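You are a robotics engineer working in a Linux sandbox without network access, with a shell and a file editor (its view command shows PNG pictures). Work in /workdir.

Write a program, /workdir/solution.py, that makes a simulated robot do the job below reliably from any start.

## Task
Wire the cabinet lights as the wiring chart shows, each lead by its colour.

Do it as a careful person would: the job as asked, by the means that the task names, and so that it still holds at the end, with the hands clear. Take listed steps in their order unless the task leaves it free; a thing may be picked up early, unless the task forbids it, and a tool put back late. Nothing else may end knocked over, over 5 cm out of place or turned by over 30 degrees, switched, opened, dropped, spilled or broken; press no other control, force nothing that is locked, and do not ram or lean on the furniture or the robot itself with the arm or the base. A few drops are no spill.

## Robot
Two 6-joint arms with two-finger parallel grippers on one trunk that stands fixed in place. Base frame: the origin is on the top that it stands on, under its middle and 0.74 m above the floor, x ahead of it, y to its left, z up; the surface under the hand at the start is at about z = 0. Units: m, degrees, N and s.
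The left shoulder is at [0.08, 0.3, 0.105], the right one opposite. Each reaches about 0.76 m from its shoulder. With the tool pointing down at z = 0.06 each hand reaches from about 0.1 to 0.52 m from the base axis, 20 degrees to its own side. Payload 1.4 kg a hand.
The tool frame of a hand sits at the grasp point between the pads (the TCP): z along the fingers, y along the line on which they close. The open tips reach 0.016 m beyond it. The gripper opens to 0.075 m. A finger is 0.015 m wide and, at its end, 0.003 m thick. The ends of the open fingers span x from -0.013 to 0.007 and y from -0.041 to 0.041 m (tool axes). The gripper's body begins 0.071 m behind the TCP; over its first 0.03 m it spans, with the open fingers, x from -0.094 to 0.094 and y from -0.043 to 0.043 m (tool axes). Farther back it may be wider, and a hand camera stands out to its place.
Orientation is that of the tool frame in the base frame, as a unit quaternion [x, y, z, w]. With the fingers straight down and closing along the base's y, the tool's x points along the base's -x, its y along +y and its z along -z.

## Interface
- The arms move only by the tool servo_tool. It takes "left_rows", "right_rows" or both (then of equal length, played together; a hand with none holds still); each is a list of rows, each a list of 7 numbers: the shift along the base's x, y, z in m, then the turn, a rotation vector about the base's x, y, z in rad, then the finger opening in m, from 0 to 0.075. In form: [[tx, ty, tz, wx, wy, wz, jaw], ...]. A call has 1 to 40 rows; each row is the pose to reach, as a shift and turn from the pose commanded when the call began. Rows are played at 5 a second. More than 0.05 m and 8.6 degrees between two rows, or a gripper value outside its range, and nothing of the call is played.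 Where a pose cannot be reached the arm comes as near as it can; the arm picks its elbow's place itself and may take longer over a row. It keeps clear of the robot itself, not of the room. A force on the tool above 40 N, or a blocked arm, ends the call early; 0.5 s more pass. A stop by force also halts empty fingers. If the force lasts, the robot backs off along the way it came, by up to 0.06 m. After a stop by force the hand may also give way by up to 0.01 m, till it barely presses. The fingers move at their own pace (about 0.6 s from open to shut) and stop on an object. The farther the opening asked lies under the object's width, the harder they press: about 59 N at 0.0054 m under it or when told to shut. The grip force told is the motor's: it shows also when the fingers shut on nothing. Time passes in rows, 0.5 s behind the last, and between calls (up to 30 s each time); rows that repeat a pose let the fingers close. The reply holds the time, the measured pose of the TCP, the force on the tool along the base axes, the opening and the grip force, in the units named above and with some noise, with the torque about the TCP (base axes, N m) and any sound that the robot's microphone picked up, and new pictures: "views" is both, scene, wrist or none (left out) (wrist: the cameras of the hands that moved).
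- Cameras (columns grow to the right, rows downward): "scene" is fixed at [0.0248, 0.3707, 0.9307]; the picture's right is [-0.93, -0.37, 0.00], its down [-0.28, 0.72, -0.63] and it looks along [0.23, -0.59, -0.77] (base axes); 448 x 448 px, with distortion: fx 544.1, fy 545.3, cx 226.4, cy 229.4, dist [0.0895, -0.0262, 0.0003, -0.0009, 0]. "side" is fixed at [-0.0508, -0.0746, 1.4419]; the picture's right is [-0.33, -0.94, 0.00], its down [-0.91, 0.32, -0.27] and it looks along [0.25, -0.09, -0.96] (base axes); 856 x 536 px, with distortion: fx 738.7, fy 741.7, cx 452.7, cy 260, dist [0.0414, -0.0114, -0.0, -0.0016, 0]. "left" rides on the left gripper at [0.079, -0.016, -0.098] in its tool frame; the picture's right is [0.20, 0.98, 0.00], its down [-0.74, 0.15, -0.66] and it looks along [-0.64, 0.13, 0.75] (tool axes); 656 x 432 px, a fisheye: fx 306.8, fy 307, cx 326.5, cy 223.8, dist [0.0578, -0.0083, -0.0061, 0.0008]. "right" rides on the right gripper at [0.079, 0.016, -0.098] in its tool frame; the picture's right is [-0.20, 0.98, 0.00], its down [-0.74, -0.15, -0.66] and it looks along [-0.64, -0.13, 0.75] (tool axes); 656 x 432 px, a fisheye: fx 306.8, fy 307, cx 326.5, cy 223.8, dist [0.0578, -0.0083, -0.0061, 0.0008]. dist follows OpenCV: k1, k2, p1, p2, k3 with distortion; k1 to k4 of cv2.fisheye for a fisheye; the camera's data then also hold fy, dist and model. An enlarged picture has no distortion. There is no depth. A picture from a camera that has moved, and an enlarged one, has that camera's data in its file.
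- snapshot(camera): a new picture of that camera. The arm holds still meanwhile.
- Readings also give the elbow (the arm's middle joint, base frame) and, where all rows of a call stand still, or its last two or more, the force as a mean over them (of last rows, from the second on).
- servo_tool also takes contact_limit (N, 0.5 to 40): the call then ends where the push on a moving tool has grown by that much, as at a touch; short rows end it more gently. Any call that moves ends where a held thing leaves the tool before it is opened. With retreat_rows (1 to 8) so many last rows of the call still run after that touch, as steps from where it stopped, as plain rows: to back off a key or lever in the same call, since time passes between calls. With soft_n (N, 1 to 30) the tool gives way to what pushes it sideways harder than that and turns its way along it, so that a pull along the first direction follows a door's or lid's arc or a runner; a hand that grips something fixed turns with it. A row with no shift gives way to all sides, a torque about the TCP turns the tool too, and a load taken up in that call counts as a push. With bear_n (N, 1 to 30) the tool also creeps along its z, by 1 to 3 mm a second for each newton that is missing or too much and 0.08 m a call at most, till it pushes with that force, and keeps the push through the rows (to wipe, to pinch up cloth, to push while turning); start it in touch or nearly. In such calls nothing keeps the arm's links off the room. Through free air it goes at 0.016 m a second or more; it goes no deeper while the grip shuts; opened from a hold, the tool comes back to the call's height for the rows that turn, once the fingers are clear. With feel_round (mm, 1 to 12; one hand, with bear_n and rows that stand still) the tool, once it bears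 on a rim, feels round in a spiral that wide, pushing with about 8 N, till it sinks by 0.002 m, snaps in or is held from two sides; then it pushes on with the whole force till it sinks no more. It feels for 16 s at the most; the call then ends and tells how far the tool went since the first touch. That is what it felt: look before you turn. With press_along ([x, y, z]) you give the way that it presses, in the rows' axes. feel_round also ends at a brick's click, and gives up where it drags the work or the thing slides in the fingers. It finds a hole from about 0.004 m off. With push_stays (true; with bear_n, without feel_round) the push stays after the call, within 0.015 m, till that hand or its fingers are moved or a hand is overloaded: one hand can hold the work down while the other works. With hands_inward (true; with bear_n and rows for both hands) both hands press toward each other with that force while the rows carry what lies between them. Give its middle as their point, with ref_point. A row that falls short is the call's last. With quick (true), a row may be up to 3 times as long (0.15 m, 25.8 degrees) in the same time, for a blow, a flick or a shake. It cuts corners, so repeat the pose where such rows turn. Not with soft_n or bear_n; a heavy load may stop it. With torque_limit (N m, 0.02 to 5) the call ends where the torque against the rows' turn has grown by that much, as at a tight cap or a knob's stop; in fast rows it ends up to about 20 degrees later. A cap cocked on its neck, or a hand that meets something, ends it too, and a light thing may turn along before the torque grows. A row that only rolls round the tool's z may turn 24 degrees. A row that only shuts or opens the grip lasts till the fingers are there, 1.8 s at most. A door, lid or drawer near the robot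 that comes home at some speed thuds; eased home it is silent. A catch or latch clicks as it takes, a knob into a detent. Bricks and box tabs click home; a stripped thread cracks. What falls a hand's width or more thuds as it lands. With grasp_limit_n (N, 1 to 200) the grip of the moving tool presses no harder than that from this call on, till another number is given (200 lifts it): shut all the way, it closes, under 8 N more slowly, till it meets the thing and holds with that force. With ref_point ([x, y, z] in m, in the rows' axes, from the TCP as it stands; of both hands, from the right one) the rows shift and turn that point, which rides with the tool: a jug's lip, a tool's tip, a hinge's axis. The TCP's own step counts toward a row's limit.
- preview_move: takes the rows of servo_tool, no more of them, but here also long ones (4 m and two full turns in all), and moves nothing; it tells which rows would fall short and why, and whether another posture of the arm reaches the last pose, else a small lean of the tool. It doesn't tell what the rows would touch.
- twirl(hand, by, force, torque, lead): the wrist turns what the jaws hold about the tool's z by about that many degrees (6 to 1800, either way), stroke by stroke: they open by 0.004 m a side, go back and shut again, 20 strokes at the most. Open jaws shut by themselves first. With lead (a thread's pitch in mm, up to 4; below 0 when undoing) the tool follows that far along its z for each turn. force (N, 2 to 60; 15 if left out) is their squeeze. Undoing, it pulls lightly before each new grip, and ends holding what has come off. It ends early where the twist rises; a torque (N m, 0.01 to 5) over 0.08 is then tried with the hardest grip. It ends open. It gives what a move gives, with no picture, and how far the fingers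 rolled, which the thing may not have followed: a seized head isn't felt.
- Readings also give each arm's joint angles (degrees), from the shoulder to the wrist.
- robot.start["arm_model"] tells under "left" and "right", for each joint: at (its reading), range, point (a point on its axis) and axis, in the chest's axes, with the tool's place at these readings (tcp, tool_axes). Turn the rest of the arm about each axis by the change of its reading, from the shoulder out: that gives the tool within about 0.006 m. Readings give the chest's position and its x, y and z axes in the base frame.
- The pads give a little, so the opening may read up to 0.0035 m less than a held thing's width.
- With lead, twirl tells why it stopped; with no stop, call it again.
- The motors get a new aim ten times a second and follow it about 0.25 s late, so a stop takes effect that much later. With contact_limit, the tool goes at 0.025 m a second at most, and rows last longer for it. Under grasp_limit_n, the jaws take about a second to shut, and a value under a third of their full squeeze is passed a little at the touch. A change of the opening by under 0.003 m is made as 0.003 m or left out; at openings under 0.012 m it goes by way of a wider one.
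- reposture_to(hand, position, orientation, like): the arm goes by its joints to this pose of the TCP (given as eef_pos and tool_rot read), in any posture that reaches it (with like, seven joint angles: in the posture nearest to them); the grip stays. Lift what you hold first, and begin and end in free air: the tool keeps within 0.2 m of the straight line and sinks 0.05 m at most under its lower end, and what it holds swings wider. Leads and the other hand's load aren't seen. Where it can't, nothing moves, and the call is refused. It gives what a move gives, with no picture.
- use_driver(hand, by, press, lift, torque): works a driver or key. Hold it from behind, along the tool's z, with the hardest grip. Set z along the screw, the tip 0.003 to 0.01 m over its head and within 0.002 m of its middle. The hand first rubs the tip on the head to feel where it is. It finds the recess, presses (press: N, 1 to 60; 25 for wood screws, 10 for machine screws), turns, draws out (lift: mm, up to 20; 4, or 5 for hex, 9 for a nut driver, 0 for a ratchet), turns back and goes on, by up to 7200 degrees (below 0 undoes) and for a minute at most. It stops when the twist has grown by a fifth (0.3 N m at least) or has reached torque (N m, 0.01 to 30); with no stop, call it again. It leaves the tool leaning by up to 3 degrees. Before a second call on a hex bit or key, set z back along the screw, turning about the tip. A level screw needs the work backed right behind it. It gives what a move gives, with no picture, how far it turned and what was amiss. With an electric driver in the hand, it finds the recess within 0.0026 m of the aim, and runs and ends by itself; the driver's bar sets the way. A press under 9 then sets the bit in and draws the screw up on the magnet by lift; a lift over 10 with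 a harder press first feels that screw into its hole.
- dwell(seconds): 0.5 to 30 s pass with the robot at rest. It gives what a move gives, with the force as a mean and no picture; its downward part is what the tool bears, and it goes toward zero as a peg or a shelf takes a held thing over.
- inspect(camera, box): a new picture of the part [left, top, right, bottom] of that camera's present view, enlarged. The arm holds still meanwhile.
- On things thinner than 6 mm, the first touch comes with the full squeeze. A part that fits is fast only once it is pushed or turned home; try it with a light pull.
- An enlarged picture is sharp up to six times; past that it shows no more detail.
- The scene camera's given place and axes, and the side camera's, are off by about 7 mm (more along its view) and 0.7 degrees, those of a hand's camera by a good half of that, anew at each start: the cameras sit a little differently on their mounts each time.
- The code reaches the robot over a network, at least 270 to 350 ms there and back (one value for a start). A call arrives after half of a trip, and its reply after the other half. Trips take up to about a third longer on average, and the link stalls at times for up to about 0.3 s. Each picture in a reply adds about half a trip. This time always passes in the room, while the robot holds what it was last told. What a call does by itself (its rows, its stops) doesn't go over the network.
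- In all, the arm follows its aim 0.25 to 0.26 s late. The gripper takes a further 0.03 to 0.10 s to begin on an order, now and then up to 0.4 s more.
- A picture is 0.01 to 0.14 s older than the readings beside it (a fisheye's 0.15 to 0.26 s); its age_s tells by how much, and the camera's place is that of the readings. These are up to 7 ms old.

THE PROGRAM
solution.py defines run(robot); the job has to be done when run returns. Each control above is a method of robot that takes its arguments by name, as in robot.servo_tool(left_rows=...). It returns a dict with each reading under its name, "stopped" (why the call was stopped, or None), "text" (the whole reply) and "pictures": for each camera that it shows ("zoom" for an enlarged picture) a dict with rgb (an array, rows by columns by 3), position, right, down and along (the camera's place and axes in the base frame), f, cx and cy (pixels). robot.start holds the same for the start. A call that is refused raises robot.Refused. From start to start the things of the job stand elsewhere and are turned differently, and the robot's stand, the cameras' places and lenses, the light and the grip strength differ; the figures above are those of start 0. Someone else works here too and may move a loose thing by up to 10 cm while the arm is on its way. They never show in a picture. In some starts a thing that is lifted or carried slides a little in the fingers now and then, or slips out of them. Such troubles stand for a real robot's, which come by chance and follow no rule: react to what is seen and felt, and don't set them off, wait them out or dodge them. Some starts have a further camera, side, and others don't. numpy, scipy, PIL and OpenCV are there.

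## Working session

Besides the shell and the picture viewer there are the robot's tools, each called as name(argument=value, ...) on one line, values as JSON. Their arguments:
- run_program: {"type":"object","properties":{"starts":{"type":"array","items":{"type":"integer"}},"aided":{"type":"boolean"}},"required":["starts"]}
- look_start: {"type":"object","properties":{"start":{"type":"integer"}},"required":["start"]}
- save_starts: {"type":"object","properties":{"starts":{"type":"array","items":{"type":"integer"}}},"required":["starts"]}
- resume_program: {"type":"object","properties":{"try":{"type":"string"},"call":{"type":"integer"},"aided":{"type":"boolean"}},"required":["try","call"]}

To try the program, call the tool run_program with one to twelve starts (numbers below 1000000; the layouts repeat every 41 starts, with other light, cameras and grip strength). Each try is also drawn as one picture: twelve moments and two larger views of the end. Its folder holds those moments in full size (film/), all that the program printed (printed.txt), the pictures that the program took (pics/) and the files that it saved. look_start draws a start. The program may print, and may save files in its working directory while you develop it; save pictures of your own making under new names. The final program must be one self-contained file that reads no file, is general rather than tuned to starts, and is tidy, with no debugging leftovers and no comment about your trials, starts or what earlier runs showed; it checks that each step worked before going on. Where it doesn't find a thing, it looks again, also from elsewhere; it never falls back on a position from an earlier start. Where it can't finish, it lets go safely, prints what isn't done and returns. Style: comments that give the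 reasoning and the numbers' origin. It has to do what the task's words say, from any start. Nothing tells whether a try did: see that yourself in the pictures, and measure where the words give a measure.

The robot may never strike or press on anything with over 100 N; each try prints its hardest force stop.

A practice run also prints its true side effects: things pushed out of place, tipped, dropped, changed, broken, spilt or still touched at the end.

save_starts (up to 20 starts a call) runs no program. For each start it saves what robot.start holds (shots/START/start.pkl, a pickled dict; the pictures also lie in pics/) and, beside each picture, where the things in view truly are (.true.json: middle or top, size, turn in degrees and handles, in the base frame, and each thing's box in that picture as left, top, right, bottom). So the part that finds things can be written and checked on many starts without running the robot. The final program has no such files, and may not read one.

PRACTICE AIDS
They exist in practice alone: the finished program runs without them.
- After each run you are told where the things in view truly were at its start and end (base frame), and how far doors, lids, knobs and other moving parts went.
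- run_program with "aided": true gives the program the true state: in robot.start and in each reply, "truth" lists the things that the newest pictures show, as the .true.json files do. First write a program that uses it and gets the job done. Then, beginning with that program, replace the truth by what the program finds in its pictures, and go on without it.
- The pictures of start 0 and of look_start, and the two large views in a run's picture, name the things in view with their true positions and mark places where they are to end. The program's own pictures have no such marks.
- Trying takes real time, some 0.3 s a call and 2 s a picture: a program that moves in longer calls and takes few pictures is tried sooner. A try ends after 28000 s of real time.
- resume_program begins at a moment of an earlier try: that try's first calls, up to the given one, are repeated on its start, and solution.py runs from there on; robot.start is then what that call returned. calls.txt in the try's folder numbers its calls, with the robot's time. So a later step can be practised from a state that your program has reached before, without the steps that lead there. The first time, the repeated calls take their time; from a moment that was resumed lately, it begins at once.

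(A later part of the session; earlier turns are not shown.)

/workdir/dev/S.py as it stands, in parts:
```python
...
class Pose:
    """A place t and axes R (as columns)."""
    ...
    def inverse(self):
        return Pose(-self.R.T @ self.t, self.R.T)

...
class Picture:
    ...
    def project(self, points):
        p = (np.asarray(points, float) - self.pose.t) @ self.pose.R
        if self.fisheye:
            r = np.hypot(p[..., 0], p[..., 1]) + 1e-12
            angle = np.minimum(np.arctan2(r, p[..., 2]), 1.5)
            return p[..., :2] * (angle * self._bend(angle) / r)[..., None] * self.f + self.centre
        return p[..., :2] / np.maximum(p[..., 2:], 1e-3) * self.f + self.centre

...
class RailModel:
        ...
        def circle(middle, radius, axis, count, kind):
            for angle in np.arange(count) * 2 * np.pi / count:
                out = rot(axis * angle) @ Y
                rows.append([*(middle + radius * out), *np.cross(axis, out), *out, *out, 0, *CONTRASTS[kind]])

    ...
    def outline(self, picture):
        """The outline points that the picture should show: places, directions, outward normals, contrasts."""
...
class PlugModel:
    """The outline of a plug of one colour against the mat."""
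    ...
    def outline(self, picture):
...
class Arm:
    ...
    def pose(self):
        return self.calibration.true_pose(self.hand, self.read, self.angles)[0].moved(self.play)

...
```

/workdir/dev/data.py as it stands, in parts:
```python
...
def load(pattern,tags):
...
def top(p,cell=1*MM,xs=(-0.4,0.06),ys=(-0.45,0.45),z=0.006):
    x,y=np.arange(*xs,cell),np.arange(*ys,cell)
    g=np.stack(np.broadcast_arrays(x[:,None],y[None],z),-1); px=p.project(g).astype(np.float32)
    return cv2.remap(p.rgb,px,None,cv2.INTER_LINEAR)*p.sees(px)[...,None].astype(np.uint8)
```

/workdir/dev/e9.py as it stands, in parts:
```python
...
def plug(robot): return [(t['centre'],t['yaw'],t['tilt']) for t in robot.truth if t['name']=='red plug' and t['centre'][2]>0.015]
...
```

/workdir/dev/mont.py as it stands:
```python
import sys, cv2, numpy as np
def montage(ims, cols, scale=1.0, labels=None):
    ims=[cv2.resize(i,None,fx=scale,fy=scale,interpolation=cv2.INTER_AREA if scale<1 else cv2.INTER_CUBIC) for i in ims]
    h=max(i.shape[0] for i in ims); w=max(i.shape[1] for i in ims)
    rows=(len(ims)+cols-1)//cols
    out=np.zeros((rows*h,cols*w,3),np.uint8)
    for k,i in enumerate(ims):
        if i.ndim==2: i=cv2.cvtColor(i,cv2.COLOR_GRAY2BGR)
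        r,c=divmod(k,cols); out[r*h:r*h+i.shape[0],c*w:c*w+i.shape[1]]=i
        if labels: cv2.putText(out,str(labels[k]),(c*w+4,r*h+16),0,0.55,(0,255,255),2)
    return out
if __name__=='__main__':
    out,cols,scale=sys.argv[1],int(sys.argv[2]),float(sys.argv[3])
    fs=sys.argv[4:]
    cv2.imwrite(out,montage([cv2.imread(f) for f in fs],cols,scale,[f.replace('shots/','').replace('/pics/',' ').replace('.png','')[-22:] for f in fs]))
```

```bash
cd /workdir; head -75 runs/019_start1/out.txt | cut -c1-200; for s in 1 0 25 14; do echo == $s; grep -E "^(plug|relay|SETBACK)|check|preview" runs/019_start$s/out.txt | cut -c1-220; done
```

```text
  locate 0 left True 0.81 4.2 [-0.1  0.2 -0.2]
  locate 0 right True 0.95 1.3 [-0.   0.1 -0.1]
  locate 4 left True 0.88 0.3 [-0.  -0.  -0.1]
plugs black [(array([-124.3,  251.7]), np.float64(12.0)), (array([-127.6,  353.7]), np.float64(21.0))]
plug in black [-127.6  353.7] DRIVER B left 22.0
  locate 7 left True 0.94 6.1 [-0.5  0.5  0.4]
  hover 0.68 [-3.8 -1.7 -0.8]
  locate 10 left True 0.94 3.8 [-0.4  0.7  0.2]
  low 0.66 [0.1 0.1 0.3] [ 0.5 -1.2 -0.5]
  settle 3 [-1.5  0.3 -0.9] [ 0.3 -0.1  0.1]
  shut 0.0111
  held 18 0.9 [0.9 0.3 0.9] [0.9 0.2 0.5] [-0. -1.  0.]
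  locate 21 left True 0.82 1.6 [ 0.2 -0.4  0.3]
  settle 3 [-0.2 -0.7  0.3] [-0.2  0.3 -0.9]
  push 26 4 () [5.4 1.6 1.5] [-0.2 -0.7  0.3] [([-30.1, 2.0, 2.5], -88.0, 86)]
  push 27 8 () [7.8 1.2 1.9] [0.1 0.  0.1] [([-28.1, 2.0, 2.5], -89.0, 85)]
  push 28 12 () [10.1  1.7  1.7] [0.2 0.  0.3] [([-27.1, 2.0, 2.5], -89.0, 85)]
  ramp 29 15 [10.9  2.   2.4] [0.1 0.  0.2] [([-27.1, 2.0, 2.5], -89.0, 85)]
  ramp 30 18 [11.4  1.8  2.6] [0.1 0.  0.4] [([-27.1, 2.0, 2.5], -89.0, 84)]
  ramp 31 21 [12.4  1.6  2.8] [0.2 0.  0.4] [([-26.1, 2.0, 2.5], -89.0, 84)]
  ramp 32 24 [13.6  2.2  3.1] [0.3 0.3 0.4] [([-26.1, 2.0, 2.5], -89.0, 84)]
  ramp 33 27 [14.2  1.8  3.2] [0.2 0.3 0.5] [([-26.1, 2.0, 2.5], -89.0, 84)]
  text 34 stops so far: 1 | stopped in row 4 (left hand): the arm was blocked; the commanded pose is now the measured one
SETBACK 34 the left arm was stopped: stopped in row 4 (left hand): the arm was blocked; the commanded pose is now the measured one
  text 35 stops so far: 1
  text 36 stops so far: 1
  text 37 stops so far: 1
  locate 38 left True 0.81 1.2 [ 0.4  0.  -0.5]
plugs black [(array([-144.7,  264.5]), np.float64(108.0)), (array([-159.6,  119.3]), np.float64(156.0))]
relay black [-144.7  264.5] left -0.0 10.0 [-47.  115.5] 0.0
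  text 40 stops so far: 1
  locate 41 left True 0.77 18.8 [-1.7  1.  -0.2]
  hover 0.73 [-7.4  9.1 -0.6]
  text 42 stops so far: 1
  locate 44 left True 0.76 7.4 [-1.1  0.7 -0. ]
  low 0.58 [ 0.1  1.  -0.5] [ 0.1  0.  -0.6]
  text 45 stops so far: 1
  text 46 stops so far: 1
  text 47 stops so far: 1
  text 48 stops so far: 1
  settle 3 [-4.  -1.  -0.4] [-1.2 -0.2 -0.4]
  text 49 stops so far: 1
  shut 0.0108
  text 50 stops so far: 1
  text 51 stops so far: 1
  text 52 stops so far: 1
  text 53 stops so far: 1
  locate 54 left True 0.82 1.7 [ 0.3 -0.4 -0.2]
plugs black [(array([-57.8, 153.3]), np.float64(24.0)), (array([ -3. , 191.4]), np.float64(12.0))]
plug in black [-57.8 153.3] DRIVER B left 22.0
  text 56 stops so far: 1
  locate 57 left True 0.84 4.1 [-0.2  0.9  0.1]
  hover 0.61 [-1.3  0.4 -0.4]
  text 58 stops so far: 1
  locate 60 left True 0.75 2.9 [0.2 0.9 0.3]
  low 0.55 [-1.7  2.9 -0. ] [ 0.6 -1.5 -1.5]
  text 61 stops so far: 1
  text 62 stops so far: 1
  text 63 stops so far: 1
  text 64 stops so far: 1
  settle 3 [-6.5 -0.4 -2.6] [-0.5  1.6 -0.3]
  text 65 stops so far: 1
  shut 0.0108
  text 66 stops so far: 1
  text 67 stops so far: 1
  held 68 0.73 [-2.2  0.1 -0.6] [-2.1  0.3  0.8] [-0.   3.5 -0.5]
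  text 69 stops so far: 1
  locate 71 left True 0.82 3.8 [ 0.1 -1.1  0.1]
  text 72 stops so far: 1
  text 73 stops so far: 1
  text 74 stops so far: 1
  text 75 stops so far: 1
  settle 3 [-3.5 -0.4 -0.4] [-0.   0.7 -0.4]
  text 76 stops so far: 1
  push 76 4 () [4.4 1.5 1. ] [ 0.2 -0.1  0.3] [([-27.2, -4.6, -18.5], -98.0, 65), ([-29.2, 2.4, 0.5], -89.0, 89)]
== 1
plugs black [(array([-124.3,  251.7]), np.float64(12.0)), (array([-127.6,  353.7]), np.float64(21.0))]
plug in black [-127.6  353.7] DRIVER B left 22.0
SETBACK 34 the left arm was stopped: stopped in row 4 (left hand): the arm was blocked; the commanded pose is now the measured one
plugs black [(array([-144.7,  264.5]), np.float64(108.0)), (array([-159.6,  119.3]), np.float64(156.0))]
relay black [-144.7  264.5] left -0.0 10.0 [-47.  115.5] 0.0
plugs black [(array([-57.8, 153.3]), np.float64(24.0)), (array([ -3. , 191.4]), np.float64(12.0))]
plug in black [-57.8 153.3] DRIVER B left 22.0
SETBACK 86 the left arm was stopped: stopped in row 13 (left hand): the force on the tool passed its limit at 47 N (the readings are from after the stop); the commanded pose is now the measured one
plugs black [(array([ -7. , 181.7]), np.float64(0.0))]
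plug in black [ -7.  181.7] DRIVER B left 22.0
SETBACK 100 the black plug is not between the fingers
plugs black [(array([-14.7, 181.4]), np.float64(3.0))]
plug in black [-14.7 181.4] DRIVER B left 22.0
SETBACK 114 the black plug is not between the fingers
plugs black [(array([-17.4, 181.4]), np.float64(3.0))]
plug in black [-17.4 181.4] DRIVER B left 30.0
SETBACK 128 the black plug is not between the fingers
plugs grey [(array([-39.4, 158.9]), np.float64(-33.0)), (array([117., 452.]), np.float64(0.0))]
plug in grey [117. 452.] DRIVER A left 22.0
SETBACK 135 the grey plug no longer lies there
plugs grey [(array([-104.1,   29.1]), np.float64(-45.0)), (array([-36.5, 154.7]), np.float64(-36.0))]
plug in grey [-104.1   29.1] DRIVER A left 22.0
  check 175 DRIVER A 0.28 [1.1 0.5 0.2] [-0.   0.9 -0.8] [([-22.1, 1.6, 1.5], -90.0, 88)]
plugs grey [(array([-86.9, 191.8]), np.float64(-84.0)), (array([ -1. , 267.7]), np.float64(3.0))]
plug in grey [-86.9 191.8] DRIVER A left 22.0
SETBACK 205 the left arm was stopped: stopped in row 4 (left hand): the arm was blocked (hand on something outside); the commanded pose is now the measured one
plugs grey [(array([-31.9, 253.4]), np.float64(-21.0)), (array([117.1, 449.6]), np.float64(-3.0))]
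plug in grey [117.1 449.6] DRIVER A left 22.0
SETBACK 212 the grey plug no longer lies there
plugs grey [(array([-39.8, 253.1]), np.float64(-27.0)), (array([-97.7, 298.4]), np.float64(132.0))]
plug in grey [-39.8 253.1] DRIVER A left 22.0
SETBACK 230 the left arm did not get there
SETBACK 232 the left arm did not get there
plugs red [(array([-121.7,  -67.5]), np.float64(30.0)), (array([-175.4,   19.1]), np.float64(33.0))]
plug in red [-175.4   19.1] LONG BAR LINK right 22.0
SETBACK 266 the right arm was stopped: stopped in row 4 (right hand): the arm was blocked; the commanded pose is now the measured one
plugs red [(array([-118.8,  -73.5]), np.float64(51.0)), (array([-114.3, -258.7]), np.float64(-3.0))]
plug in red [-118.8  -73.5] LONG BAR LINK right 22.0
  check 304 LONG BAR LINK 0.79 [ 2.   0.3 -0.4] [-0.  -0.3 -0.3] [([-24.6, -13.9, -23.5], 119.0, 90), ([-16.8, 4.2, 0.5], 90.0, 89)]
plugs red [(array([ -15.4, -212.9]), np.float64(33.0))]
plug in red [ -15.4 -212.9] SHORT BAR IN right 22.0
SETBACK 333 the right arm was stopped: stopped in row 4 (right hand): the arm was blocked (hand on something outside); the commanded pose is now the measured one
plugs red [(array([  -8.5, -346.4]), np.float64(-18.0))]
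plug in red [  -8.5 -346.4] SHORT BAR IN right 22.0
  check 369 SHORT BAR IN 0.89 [ 1.1  0.3 -0.5] [-0.  -3.2 -0.3] [([-15.5, 3.7, -0.5], 91.0, 93)]
plugs white [(array([-103.9, -320. ]), np.float64(18.0)), (array([-129.3, -222. ]), np.float64(21.0))]
plug in white [-103.9 -320. ] LONG BAR IN right 22.0
  check 403 LONG BAR IN 0.85 [0.5 0.2 0.3] [ 0.  -1.8  0.6] [([-18.3, 4.4, 0.5], -89.0, 92)]
plugs white [(array([-124.2, -247. ]), np.float64(-51.0))]
plug in white [-124.2 -247. ] DIMMER OUT right 22.0
  check 436 DIMMER OUT 0.68 [0.5 0.2 0.1] [ 0.  -1.5  1. ] [([-19.5, 4.4, -0.5], 91.0, 92)]
== 0
plugs black [(array([-171.6,  343.1]), np.float64(30.0)), (array([-121. ,  258.8]), np.float64(30.0))]
plug in black [-171.6  343.1] DRIVER B right 22.0
  check 36 DRIVER B 0.78 [1.7 0.9 0.1] [ 0.   0.9 -0.6] [([-8.2, -8.0, 1.5], -90.0, 88)]
plugs black [(array([-127.7,  257.3]), np.float64(105.0))]
plug in black [-127.7  257.3] DIMMER IN right 22.0
  check 66 DIMMER IN 0.64 [ 2.   0.  -0.2] [-0.  -0.4 -0.5] [([-10.1, -9.9, 1.5], -91.0, 88)]
plugs grey [(array([-61.2,  25. ]), np.float64(21.0)), (array([-90.4, 122.9]), np.float64(30.0))]
plug in grey [-61.2  25. ] DRIVER A right 22.0
  check 98 DRIVER A 0.21 [1.2 0.4 0.2] [-0.   0.7 -0.8] [([-7.4, -9.5, 0.5], -90.0, 90)]
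plugs grey [(array([ -0.2, 253.4]), np.float64(6.0)), (array([-103.2,  107.9]), np.float64(-6.0))]
plug in grey [-103.2  107.9] DRIVER A right 22.0
SETBACK 106 the grey plug no longer lies there
plugs grey [(array([120.1, 449.6]), np.float64(-3.0)), (array([ 43.4, 447.3]), np.float64(-177.0))]
plug in grey [120.1 449.6] SPOT IN left 22.0
SETBACK 114 the grey plug no longer lies there
plugs grey [(array([-189.7,  234.7]), np.float64(90.0)), (array([-102.1,  106.6]), np.float64(-3.0))]
plug in grey [-189.7  234.7] DRIVER A right 22.0
SETBACK 151 the right arm was stopped: stopped in row 4 (right hand): the arm was blocked; the commanded pose is now the measured one
plugs grey [(array([ -5. , 251.4]), np.float64(3.0))]
plug in grey [ -5.  251.4] SPOT IN left 22.0
SETBACK 173 the fingers did not shut on the grey plug alone
plugs grey [(array([ -8.9, 265.7]), np.float64(12.0)), (array([ 60.4, 444.4]), np.float64(3.0))]
plug in grey [ 60.4 444.4] DRIVER A left 22.0
SETBACK 182 the grey plug no longer lies there
plugs red [(array([-145.9,  -28.5]), np.float64(-69.0)), (array([-87.6,  29.1]), np.float64(-75.0))]
plug in red [-87.6  29.1] LONG BAR LINK right 22.0
  check 218 LONG BAR LINK 0.92 [ 1.5  0.2 -0.5] [-0.  -1.9 -1. ] [([-15.4, -11.3, 0.5], -91.0, 92)]
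plugs red [(array([-226.3,  -14.1]), np.float64(-165.0))]
  preview right hand would fall short: row 2 (row 2: the arm would meet the robot's body; short by 0.047 m and 0.0 degrees; no clear posture reaches the last pose from here; it does with the tool turned by [-4.0, 14.0, -
relay red [-226.3  -14.1] right 180.0 0.0 [ -48.2 -329.5] 25.0
SETBACK 234 the fingers did not shut on the red plug alone
plugs red [(array([-240. ,  -19.6]), np.float64(-162.0))]
  preview right hand would fall short: row 2 (row 2: the arm would meet the robot's body; short by 0.049 m and 0.0 degrees; no clear posture reaches the last pose from here; it does with the tool turned by [-4.0, 14.0, -
  preview right hand would fall short: row 2 (row 2: the arm would meet the robot's body; short by 0.01 m and 0.0 degrees; no clear posture reaches the last pose from here; it does with the tool turned by [-13.0, 7.0, -1
  preview right hand would fall short: row 1, 2 (row 1: the arm would meet the robot's body; short by 0.01 m and 6.0 degrees; no clear posture reaches the last pose from here; it does with the tool turned by [-9.0, 29.0,
  preview right hand would fall short: row 1, 2 (row 1: the arm would meet the robot's body; short by 0.021 m and 16.0 degrees; no clear posture reaches the last pose from here; it does with the tool turned by [10.0, 25.
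relay red [-240.   -19.6] right 180.0 12.0 [ -88.2 -269.5] 25.0
SETBACK 253 the fingers did not shut on the red plug alone
plugs red [(array([-240.8,  -21.4]), np.float64(-162.0))]
  preview right hand would fall short: row 2 (row 2: the arm would meet the robot's body; short by 0.049 m and 0.0 degrees; no clear posture reaches the last pose from here; it does with the tool turned by [-4.0, 14.0, -
  preview right hand would fall short: row 2 (row 2: the arm would meet the robot's body; short by 0.012 m and 0.0 degrees; no clear posture reaches the last pose from here; it does with the tool turned by [-13.0, 7.0, -
  preview right hand would fall short: row 1, 2 (row 1: the arm would meet the robot's body; short by 0.01 m and 6.0 degrees; no clear posture reaches the last pose from here; it does with the tool turned by [-9.0, 29.0,
  preview right hand would fall short: row 1, 2 (row 1: the arm would meet the robot's body; short by 0.021 m and 16.0 degrees; no clear posture reaches the last pose from here; it does with the tool turned by [10.0, 25.
relay red [-240.8  -21.4] right 180.0 12.0 [-168.2 -209.5] 25.0
SETBACK 272 the fingers did not shut on the red plug alone
plugs red [(array([-240.7,  -20.7]), np.float64(-162.0))]
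  preview right hand would fall short: row 2 (row 2: the arm would meet the robot's body; short by 0.049 m and 0.0 degrees; no clear posture reaches the last pose from here; it does with the tool turned by [-4.0, 14.0, -
  preview right hand would fall short: row 2 (row 2: the arm would meet the robot's body; short by 0.012 m and 0.0 degrees; no clear posture reaches the last pose from here; it does with the tool turned by [-13.0, 7.0, -
  preview right hand would fall short: row 1, 2 (row 1: the arm would meet the robot's body; short by 0.01 m and 6.0 degrees; no clear posture reaches the last pose from here; it does with the tool turned by [-9.0, 29.0,
  preview right hand would fall short: row 1, 2 (row 1: the arm would meet the robot's body; short by 0.021 m and 16.0 degrees; no clear posture reaches the last pose from here; it does with the tool turned by [10.0, 25.
SETBACK 280 no hand reaches a red plug
plugs red [(array([-240.8,  -20.4]), np.float64(-162.0))]
  preview right hand would fall short: row 2 (row 2: the arm would meet the robot's body; short by 0.049 m and 0.0 degrees; no clear posture reaches the last pose from here; it does with the tool turned by [-4.0, 14.0, -
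  preview right hand would fall short: row 2 (row 2: the arm would meet the robot's body; short by 0.014 m and 0.0 degrees; no clear posture reaches the last pose from here; it does with the tool turned by [-13.0, 7.0, -
  preview right hand would fall short: row 1, 2 (row 1: the arm would meet the robot's body; short by 0.01 m and 6.0 degrees; no clear posture reaches the last pose from here; it does with the tool turned by [-9.0, 29.0,
  preview right hand would fall short: row 1, 2 (row 1: the arm would meet the robot's body; short by 0.021 m and 16.0 degrees; no clear posture reaches the last pose from here; it does with the tool turned by [10.0, 25.
SETBACK 287 no hand reaches a red plug
plugs white [(array([-153.4, -251.9]), np.float64(33.0)), (array([-208.4, -167.9]), np.float64(33.0))]
plug in white [-153.4 -251.9] LONG BAR IN right 22.0
SETBACK 301 the fingers did not shut on the white plug alone
plugs white [(array([-153.1, -251.6]), np.float64(33.0)), (array([-202.5, -162.4]), np.float64(36.0))]
plug in white [-153.1 -251.6] LONG BAR IN right 22.0
SETBACK 316 the fingers did not shut on the white plug alone
plugs white [(array([-153.8, -251.6]), np.float64(33.0)), (array([-204. , -161.3]), np.float64(42.0))]
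plug in white [-153.8 -251.6] LONG BAR IN right 30.0
SETBACK 331 the fingers did not shut on the white plug alone
plugs white [(array([-153.1, -251.6]), np.float64(33.0)), (array([-210.1, -169.6]), np.float64(33.0))]
plug in white [-153.1 -251.6] LONG BAR IN right 30.0
SETBACK 350 the fingers did not shut on the white plug alone
plugs white [(array([-154.5, -252.3]), np.float64(33.0)), (array([-209.2, -166.1]), np.float64(39.0))]
plug in white [-154.5 -252.3] LONG BAR IN right 16.0
SETBACK 365 the fingers did not shut on the white plug alone
plugs white [(array([-153.1, -251.6]), np.float64(33.0)), (array([-209.2, -167.1]), np.float64(36.0))]
plug in white [-153.1 -251.6] LONG BAR IN right 16.0
SETBACK 380 the fingers did not shut on the white plug alone
== 25
plugs black [(array([-143.4,  133.1]), np.float64(15.0)), (array([-167.3,  229.8]), np.float64(15.0))]
plug in black [-167.3  229.8] DIMMER IN left 22.0
SETBACK 35 the left arm was stopped: stopped in row 4 (left hand): the arm was blocked; the commanded pose is now the measured one
plugs black [(array([-107.4,  111.1]), np.float64(33.0))]
plug in black [-107.4  111.1] DRIVER B left 22.0
SETBACK 47 the black plug no longer lies there
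plugs black [(array([-106.8,  111.7]), np.float64(33.0)), (array([ 2.8, 87.6]), np.float64(-6.0))]
plug in black [-106.8  111.7] DIMMER IN left 22.0
  check 150 DIMMER IN 0.67 [ 1.8  0.4 -0.5] [-0.  -2.3  0.1] [([-20.3, 14.9, -23.5], -128.0, 90), ([-4.5, -5.3, 0.5], -90.0, 92)]
plugs black [(array([-18.9,  96.4]), np.float64(-39.0))]
plug in black [-18.9  96.4] DRIVER B left 22.0
  check 217 DRIVER B 0.78 [ 2.   0.6 -0.3] [-0.  -1.   0.7] [([-3.5, -5.5, 0.5], -89.0, 89)]
plugs grey [(array([-53.9, 170.3]), np.float64(-9.0)), (array([ 38.4, 448.4]), np.float64(180.0))]
plug in grey [-53.9 170.3] SPOT IN left 22.0
  check 250 SPOT IN 0.37 [-0.7 -0.3  0.1] [ 0.  -0.3  1.2] [([-4.3, -6.9, -0.5], -89.0, 92)]
plugs grey [(array([-94.5, 112.4]), np.float64(-63.0))]
plug in grey [-94.5 112.4] DRIVER A left 22.0
  check 302 DRIVER A 0.19 [-1.6  0.   0.2] [-0.   0.8 -0.3] [([-5.3, -6.4, 0.5], -89.0, 90)]
plugs grey [(array([ -2.8, 286. ]), np.float64(9.0))]
plug in grey [ -2.8 286. ] DRIVER A left 22.0
SETBACK 307 the grey plug no longer lies there
plugs grey [(array([ -9., 264.]), np.float64(3.0))]
plug in grey [ -9. 264.] DRIVER A left 22.0
SETBACK 316 the grey plug no longer lies there
plugs grey [(array([ -1.3, 265.3]), np.float64(0.0))]
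plug in grey [ -1.3 265.3] DRIVER A left 22.0
SETBACK 323 the grey plug no longer lies there
plugs grey [(array([-74.3,   8. ]), np.float64(-21.0))]
plug in grey [-74.3   8. ] DRIVER A left 22.0
SETBACK 341 the grey plug no longer lies there
plugs red [(array([-97.4, -95.1]), np.float64(-33.0)), (array([-43.3,  -9.6]), np.float64(-30.0))]
plug in red [-43.3  -9.6] LONG BAR LINK right 22.0
SETBACK 443 the red plug does not find LONG BAR LINK
plugs red [(array([-113.7, -103.3]), np.float64(93.0)), (array([  -7., -201.]), np.float64(-12.0))]
plug in red [-113.7 -103.3] LONG BAR LINK right 22.0
  check 514 LONG BAR LINK 0.79 [ 1.6  0.2 -0.2] [0.  0.5 0. ] [([-4.3, -1.8, 0.5], -90.0, 89)]
plugs red [(array([-105.7, -255.4]), np.float64(-102.0))]
relay red [-105.7 -255.4] right -0.0 0.0 [ -47. -305.] 0.0
plugs red [(array([ -55.4, -311.5]), np.float64(-54.0))]
plug in red [ -55.4 -311.5] SHORT BAR IN right 22.0
SETBACK 560 the right arm was stopped: stopped in row 4 (right hand): the arm was blocked; the commanded pose is now the measured one
plugs red [(array([   2.7, -338.7]), np.float64(-3.0))]
plug in red [   2.7 -338.7] SHORT BAR IN right 22.0
SETBACK 567 the red plug no longer lies there
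plugs red [(array([   2.7, -336.8]), np.float64(-3.0))]
plug in red [   2.7 -336.8] SHORT BAR IN right 22.0
SETBACK 574 the red plug no longer lies there
plugs white [(array([ -24.7, -241.9]), np.float64(15.0)), (array([ -24.8, -345.6]), np.float64(6.0))]
plug in white [ -24.8 -345.6] LONG BAR IN right 22.0
  check 610 LONG BAR IN 0.75 [ 0.6 -0.2  0.3] [ 0.  -0.3  0.3] [([-5.5, -1.9, 0.5], -89.0, 90)]
plugs white [(array([ -31.8, -236. ]), np.float64(-6.0))]
plug in white [ -31.8 -236. ] DIMMER OUT right 22.0
  check 642 DIMMER OUT 0.84 [ 1.6 -0.1  0.3] [ 0.  -1.3 -0.2] [([-5.4, -2.0, 0.5], 90.0, 89)]
== 14
plugs black [(array([-21.7, 274.4]), np.float64(3.0)), (array([-16.4, 170.3]), np.float64(0.0))]
plug in black [-21.7 274.4] DRIVER B right 22.0
  check 39 DRIVER B 0.74 [ 2.8  0.4 -0.4] [-0.  -0.9 -0.6] [([-2.8, 7.2, 0.5], -91.0, 89)]
plugs black [(array([-39.4, 184.5]), np.float64(30.0))]
plug in black [-39.4 184.5] DIMMER IN right 22.0
SETBACK 136 the black plug does not find DIMMER IN
plugs black [(array([-9.1, 84.6]), np.float64(-9.0))]
plug in black [-9.1 84.6] DIMMER IN right 22.0
  check 173 DIMMER IN 0.62 [ 2.5  0.1 -0.4] [-0.  -0.6 -0.5] [([-1.2, 4.4, 1.5], -91.0, 88)]
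plugs grey [(array([-32.1, 107.6]), np.float64(-9.0)), (array([ -9., 210.]), np.float64(6.0))]
plug in grey [-32.1 107.6] DRIVER A right 22.0
  check 201 DRIVER A 0.19 [0.3 0.5 0.1] [-0.   0.4 -0.4] [([-4.6, 4.0, 0.5], -90.0, 91)]
plugs grey [(array([-14.9, 207.3]), np.float64(0.0)), (array([ -4.3, 270.7]), np.float64(12.0))]
plug in grey [-14.9 207.3] DRIVER A right 22.0
  check 242 DRIVER A 0.16 [-0.3 -0.1 -0. ] [-0.  -0.3  2.1] [([-7.0, 2.1, 0.5], -86.0, 89)]
plugs grey [(array([-60.7, 274.7]), np.float64(168.0)), (array([-101. ,  222.3]), np.float64(-138.0))]
plug in grey [-101.   222.3] DRIVER A left 22.0
SETBACK 247 the grey plug no longer lies there
plugs grey [(array([-36.2, 275.9]), np.float64(39.0)), (array([-98.7, 212.6]), np.float64(-108.0))]
plug in grey [-98.7 212.6] DRIVER A left 22.0
SETBACK 257 the grey plug no longer lies there
plugs grey [(array([-33.2, 275.9]), np.float64(36.0)), (array([-95., 220.]), np.float64(-111.0))]
plug in grey [-95. 220.] DRIVER A left 30.0
SETBACK 266 the grey plug no longer lies there
plugs grey [(array([-63. , 273.4]), np.float64(168.0)), (array([106.9, 439.6]), np.float64(-3.0))]
plug in grey [106.9 439.6] DRIVER A left 22.0
SETBACK 275 the grey plug no longer lies there
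plugs red [(array([ -90.9, -111.8]), np.float64(39.0)), (array([-153.2,  -34.1]), np.float64(39.0))]
plug in red [-153.2  -34.1] LONG BAR LINK right 22.0
  check 312 LONG BAR LINK 0.81 [ 2.9  0.2 -0.6] [-0.  -1.7  0.7] [([6.0, 9.8, 0.5], -90.0, 90)]
plugs red [(array([ -89.6, -113.6]), np.float64(48.0))]
plug in red [ -89.6 -113.6] SHORT BAR IN right 22.0
  check 343 SHORT BAR IN 0.91 [ 1.7  0.3 -0.5] [ 0.  -1.   0.4] [([10.4, 10.3, 0.5], -90.0, 89)]
plugs white [(array([ -29.4, -254.2]), np.float64(-30.0)), (array([ -70.3, -348.6]), np.float64(-27.0))]
plug in white [ -70.3 -348.6] LONG BAR IN right 22.0
SETBACK 377 the right arm was stopped: stopped in row 4 (right hand): the arm was blocked; the commanded pose is now the measured one
plugs white [(array([-106.7, -159.1]), np.float64(-90.0)), (array([ -4. , -57.3]), np.float64(3.0))]
plug in white [-106.7 -159.1] LONG BAR IN right 22.0
SETBACK 400 the right arm did not get there
```

```bash
cd /workdir && for s in 1 0 25 14; do echo == $s; grep -vE "stops so far: [0-9]+$" runs/019_start$s/out.txt | grep -E "push|ramp|relax|snap|held|SETB.*stop|^plug in" | sed -E 's/np.float64//g; s/ +/ /g; s/stops so far.*\|//' | cut -c1-125 > /tmp/o$s.txt; wc -l /tmp/o$s.txt; done; sed -n 12,95p /tmp/o1.txt
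```

```text
== 1
110 /tmp/o1.txt
== 0
59 /tmp/o0.txt
== 25
215 /tmp/o25.txt
== 14
127 /tmp/o14.txt
plug in black [-57.8 153.3] DRIVER B left 22.0
 held 68 0.73 [-2.2 0.1 -0.6] [-2.1 0.3 0.8] [-0. 3.5 -0.5]
 push 76 4 () [4.4 1.5 1. ] [ 0.2 -0.1 0.3] [([-27.2, -4.6, -18.5], -98.0, 65), ([-29.2, 2.4, 0.5], -89.0, 89)]
 push 77 8 () [7.3 1.2 0.9] [ 0. -0.2 0.4] [([-27.2, -4.6, -18.5], -99.0, 65), ([-27.2, 2.4, 0.5], -89.0, 89)]
 push 78 12 () [9.1 1.2 1.7] [ 0.2 -0.1 0.3] [([-27.2, -4.6, -18.5], -99.0, 65), ([-26.2, 2.4, 0.5], -89.0, 89)]
 ramp 79 15 [10.9 1.2 2.2] [ 0.2 -0.1 0.4] [([-27.2, -4.6, -18.5], -99.0, 65), ([-25.2, 2.4, 1.5], -88.0, 89)]
 ramp 80 18 [13.4 1.6 2.9] [ 0.2 -0.2 0.3] [([-27.2, -4.6, -18.5], -99.0, 64), ([-23.2, 2.4, 1.5], -89.0, 89)]
 ramp 81 21 [14.2 1.6 2.6] [ 0.2 0.3 -0.3] [([-27.2, -4.6, -17.5], -100.0, 64), ([-23.2, 2.4, 1.5], -89.0, 88)]
 ramp 82 24 [14.6 1.7 2.4] [ 0.3 0.5 -0.2] [([-27.2, -4.6, -17.5], -100.0, 64), ([-23.2, 2.4, 1.5], -89.0, 88)]
 ramp 83 27 [15.5 1.5 3.2] [ 0.2 0.2 -0.2] [([-27.2, -4.6, -17.5], -100.0, 64), ([-23.2, 2.4, 1.5], -89.0, 88)]
 ramp 84 30 [10.4 1.3 1.6] [ 0.1 1.3 -0.6] [([-27.2, -4.6, -17.5], -101.0, 64), ([-23.2, 2.4, 1.5], -89.0, 88)]
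 ramp 85 33 [10.9 1.4 5.1] [-0.4 0.1 -0. ] [([-27.2, -6.6, -17.5], -111.0, 63), ([-23.2, 2.4, 2.5], -86.0, 84)]
SETBACK 86 the left arm was stopped: stopped in row 13 (left hand): the force on the tool passed its limit at 47 N (the readi
plug in black [ -7. 181.7] DRIVER B left 22.0
plug in black [-14.7 181.4] DRIVER B left 22.0
plug in black [-17.4 181.4] DRIVER B left 30.0
plug in grey [117. 452.] DRIVER A left 22.0
plug in grey [-104.1 29.1] DRIVER A left 22.0
 held 155 0.82 [0.8 0. 0.5] [0.8 0.1 0.2] [ 0. -0.7 -0.2]
 push 163 4 () [ 1.8 -0.5 0.1] [ 0.2 0.5 -0.1] [([-32.1, 1.5, 0.5], -90.0, 88)]
 push 164 8 () [ 4.5 -0.1 1. ] [ 0.3 0. -0.2] [([-30.1, 1.6, 1.5], -90.0, 89)]
 push 165 12 () [7.3 0.6 0.9] [0.1 0.1 0. ] [([-28.1, 1.6, 1.5], -90.0, 88)]
 ramp 166 15 [8.7 0.9 1.6] [0.1 0.5 0.1] [([-27.1, 1.6, 1.5], -90.0, 88)]
 ramp 167 18 [9.7 0.6 2.1] [0.2 0.6 0. ] [([-27.1, 1.6, 1.5], -90.0, 88)]
 ramp 168 21 [10.6 1. 2.6] [0.1 0.4 0.1] [([-27.1, 1.6, 1.5], -90.0, 88)]
 text 169 heard: snap | stops so far: 2, the hardest at 47 N
 ramp 169 24 [15.1 0.3 3. ] [ 0.2 -0.2 0. ] [([-22.1, 1.6, 1.5], -90.0, 87)]
 relax 170 [10. -0.3 0.5] [ 0. 0.4 -0.1] [([-22.1, 1.6, 1.5], -90.0, 88)]
plug in grey [-86.9 191.8] DRIVER A left 22.0
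 held 189 0.64 [-0. -0. 0.] [-0. -0. -0.1] [ 0. -0.4 0.1]
 push 197 4 () [-23.1 -0.3 -9.8] [0.1 5.9 0.2] [([-23.0, 2.7, 0.5], -94.0, 91)]
 push 198 8 () [-21.3 0.2 -8.3] [0.1 5.6 0.2] [([-23.0, 2.7, 0.5], -94.0, 90)]
 push 199 12 () [-18.5 -0.7 -6.8] [0.1 4.8 0.1] [([-23.0, 2.7, 1.5], -93.0, 88)]
 ramp 200 15 [-19. -1.1 -3.2] [-0. 1.1 0.1] [([-23.0, 2.7, 2.5], -92.0, 83)]
 ramp 201 18 [-18.2 -0.8 -2.9] [-0. 0.9 0.1] [([-23.0, 2.7, 2.5], -92.0, 83)]
 ramp 202 21 [-17.3 -1.9 -2.2] [-0. 0.7 -0. ] [([-23.0, 2.7, 3.5], -92.0, 82)]
 ramp 203 24 [-16.1 -1.7 -1.3] [-0.2 0.6 0.1] [([-23.0, 2.7, 3.5], -91.0, 81)]
 ramp 204 27 [-15.3 -1.9 -1.1] [-0.1 0.6 0.1] [([-23.0, 2.7, 3.5], -91.0, 81)]
SETBACK 205 the left arm was stopped: stopped in row 4 (left hand): the arm was blocked (hand on something outside); the comm
plug in grey [117.1 449.6] DRIVER A left 22.0
plug in grey [-39.8 253.1] DRIVER A left 22.0
plug in red [-175.4 19.1] LONG BAR LINK right 22.0
 held 250 0.62 [2.1 1.1 1.9] [2.2 1. 0.1] [ 0. -4.5 0.3]
 push 258 4 () [7.6 0.8 2.1] [ 0.1 -1.1 -0.2] [([-27.2, 5.7, 3.5], -91.0, 87)]
 push 259 8 () [11.6 -1.1 1.3] [-0.5 0. -0.5] [([-24.2, 4.7, 2.5], -91.0, 84)]
 push 260 12 () [13.4 -1.4 1.3] [-0.4 0.1 -0.4] [([-23.2, 3.7, 2.5], -91.0, 84)]
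 ramp 261 15 [14.2 -1.8 1.2] [-0.5 0.4 -0.5] [([-23.2, 3.7, 3.5], -91.0, 83)]
 ramp 262 18 [15. -1.9 1.7] [-0.5 0.2 -0.5] [([-23.2, 3.7, 3.5], -91.0, 83)]
 ramp 263 21 [15.9 -2.1 1.9] [-0.6 0.3 -0.6] [([-23.2, 3.7, 3.5], -91.0, 83)]
 ramp 264 24 [16.7 -2.4 2.7] [-0.6 0.4 -0.8] [([-23.2, 3.7, 3.5], -91.0, 83)]
 ramp 265 27 [17.3 -2.8 2.1] [-0.7 0.4 -0.8] [([-22.2, 3.8, 3.5], -91.0, 83)]
SETBACK 266 the right arm was stopped: stopped in row 4 (right hand): the arm was blocked; the commanded pose is now the meas
plug in red [-118.8 -73.5] LONG BAR LINK right 22.0
 held 285 0.75 [ 0.4 -0.2 1.9] [ 0.4 -0.2 0.7] [ 0. -2.9 -0.1]
 push 293 4 () [ 4.8 -0.6 1.3] [-0.2 -0.1 -0.4] [([-24.5, -13.8, -23.5], 119.0, 90), ([-25.7, 4.2, 1.5], 90.0, 89)]
 push 294 8 () [ 7.3 -0.8 1.5] [-0.3 -0.2 -0.4] [([-24.5, -13.8, -23.5], 119.0, 90), ([-23.7, 4.2, 1.5], 91.0, 89)]
 push 295 12 () [10. -1.5 1.5] [-0.4 0. -0.5] [([-24.5, -13.8, -23.5], 119.0, 90), ([-21.7, 4.2, 1.5], 91.0, 88)]
 ramp 296 15 [11.5 -1.3 1.8] [-0.3 0. -0.3] [([-24.5, -13.8, -23.5], 119.0, 90), ([-21.7, 4.2, 1.5], 91.0, 88)]
 ramp 297 18 [12.7 -1.4 2.2] [-0.5 0.2 -0.4] [([-24.5, -13.8, -23.5], 119.0, 90), ([-20.7, 4.2, 1.5], 92.0, 88)]
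 text 298 heard: snap | stops so far: 4, the hardest at 47 N
 ramp 298 21 [16.9 -2.1 2.4] [-0.5 -0.6 -0.7] [([-24.5, -13.8, -23.5], 119.0, 90), ([-16.7, 4.3, 1.5], 91.0, 89)]
 relax 299 [12.3 -0.6 1.1] [ 0.1 -0.1 -0.2] [([-24.5, -13.8, -23.5], 119.0, 90), ([-16.7, 4.3, 0.5], 90.0, 89)]
plug in red [ -15.4 -212.9] SHORT BAR IN right 22.0
 held 318 0.07 [ 0.8 0. -0.1] [ 0.8 -0. 0.1] [-0. 0.5 0. ]
 push 326 4 () [ 7.8 -0.5 4.1] [ 0. -0.6 -0.1] [([-21.1, 3.1, -2.5], 84.0, 56)]
 push 327 8 () [9.1 0. 4.1] [0.1 0.1 0. ] [([-21.1, 3.1, -1.5], 84.0, 55)]
 push 328 12 () [18.3 -0.7 6.8] [-0.1 -1.6 -0. ] [([-15.1, 3.2, -2.5], 82.0, 36)]
 ramp 329 15 [30.1 -0.6 9.4] [-0. -2.5 -0. ] [([-9.1, 2.3, -2.5], 80.0, 2)]
 ramp 330 18 [31.3 -1. 7.6] [ 0.1 0.1 -0.1] [([-10.1, 2.3, -2.5], 80.0, 2)]
 ramp 331 21 [31.7 -1.2 8.1] [ 0. -0. -0.2] [([-10.1, 2.3, -2.5], 80.0, 2)]
 ramp 332 24 [32.5 -1.2 8. ] [-0.1 -0.1 -0.2] [([-10.1, 2.3, -2.5], 80.0, 2)]
SETBACK 333 the right arm was stopped: stopped in row 4 (right hand): the arm was blocked (hand on something outside); the co
plug in red [ -8.5 -346.4] SHORT BAR IN right 22.0
 held 351 0.89 [ 1.1 -0.1 -0.3] [ 1.1 -0.1 0.3] [0. 1.5 0.1]
 push 359 4 () [4.5 0.4 0.3] [-0. -0.5 0.1] [([-23.4, 3.6, -0.5], 90.0, 93)]
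 push 360 8 () [ 6.2 -1. 0.5] [0.1 0.1 0. ] [([-22.4, 3.6, -0.5], 90.0, 93)]
 push 361 12 () [ 8.1 -0.8 1. ] [ 0.2 -0.2 0.1] [([-21.4, 3.6, -0.5], 90.0, 93)]
 ramp 362 15 [10.1 -0. 1.6] [0.2 0. 0.2] [([-19.4, 3.6, -0.5], 90.0, 92)]
 text 363 heard: snap | stops so far: 5, the hardest at 47 N
 ramp 363 18 [14.4 -0.6 2.3] [ 0.2 -0.4 0.1] [([-15.4, 3.7, -0.5], 91.0, 93)]
 relax 364 [11.1 0.2 0.2] [ 0.1 -0.1 0.3] [([-15.4, 3.7, -0.5], 91.0, 93)]
plug in white [-103.9 -320. ] LONG BAR IN right 22.0
 held 385 0.91 [ 0.9 -0. 0. ] [0.9 0.2 0. ] [ 0. -0. -0.7]
 push 393 4 () [ 2.9 -1. 1.9] [ 0. -0.4 -0.2] [([-26.4, 4.0, -0.5], -90.0, 92)]
```

```bash
cd /workdir && cat > dev/show.py <<'EOF'
from data import *
from mont import montage
import sys
def draw(p,plug,colour,col,im):
    cam=p.pose; p.pose=plug.inverse()@cam
    try: pts=PlugModel(colour).outline(p)[0]; px=p.project(pts); b=p.project(np.array([[0,0,0],[0.01,0,0]]))
    finally: p.pose=cam
    for q in px: cv2.circle(im,tuple((q*16).astype(int)),16,col,-1,cv2.LINE_AA,4)
    cv2.circle(im,tuple((b[1]*16).astype(int)),30,col,-1,cv2.LINE_AA,4)
if __name__=='__main__':
    pat,tags,cols,scale=sys.argv[1],sys.argv[2].split(','),int(sys.argv[3]),float(sys.argv[4])
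    lo,hi=(map(int,sys.argv[5].split('-')) if len(sys.argv)>5 else (0,9999))
    ims=[];lab=[]
    for r,n,ps,tool,T in load(pat,tags):
        if not lo<=n['n']<=hi: continue
        p=ps[-1]; im=p.rgb[...,::-1].copy()
        if n['tag'] in('survey','hover'): im=top(p,xs=(-0.33,0.07),ys=(p.pose.t[1]-0.3,p.pose.t[1]+0.3))[::-1,::-1,::-1].copy()
        else:
            for q,col in zip(n['plugs'],((0,255,0),(0,200,255))): draw(p,Pose(*q),n['colour'],col,im)
        ims.append(im); lab.append(f"{r.split('start')[1]}:{n['n']} {n['tag']}")
    print(len(ims)); cv2.imwrite('dev/m.png',montage(ims[:36],cols,scale,lab))
EOF
python dev/show.py 019_start1 survey,hover 4 0.75 0-440
```

```text
39
```

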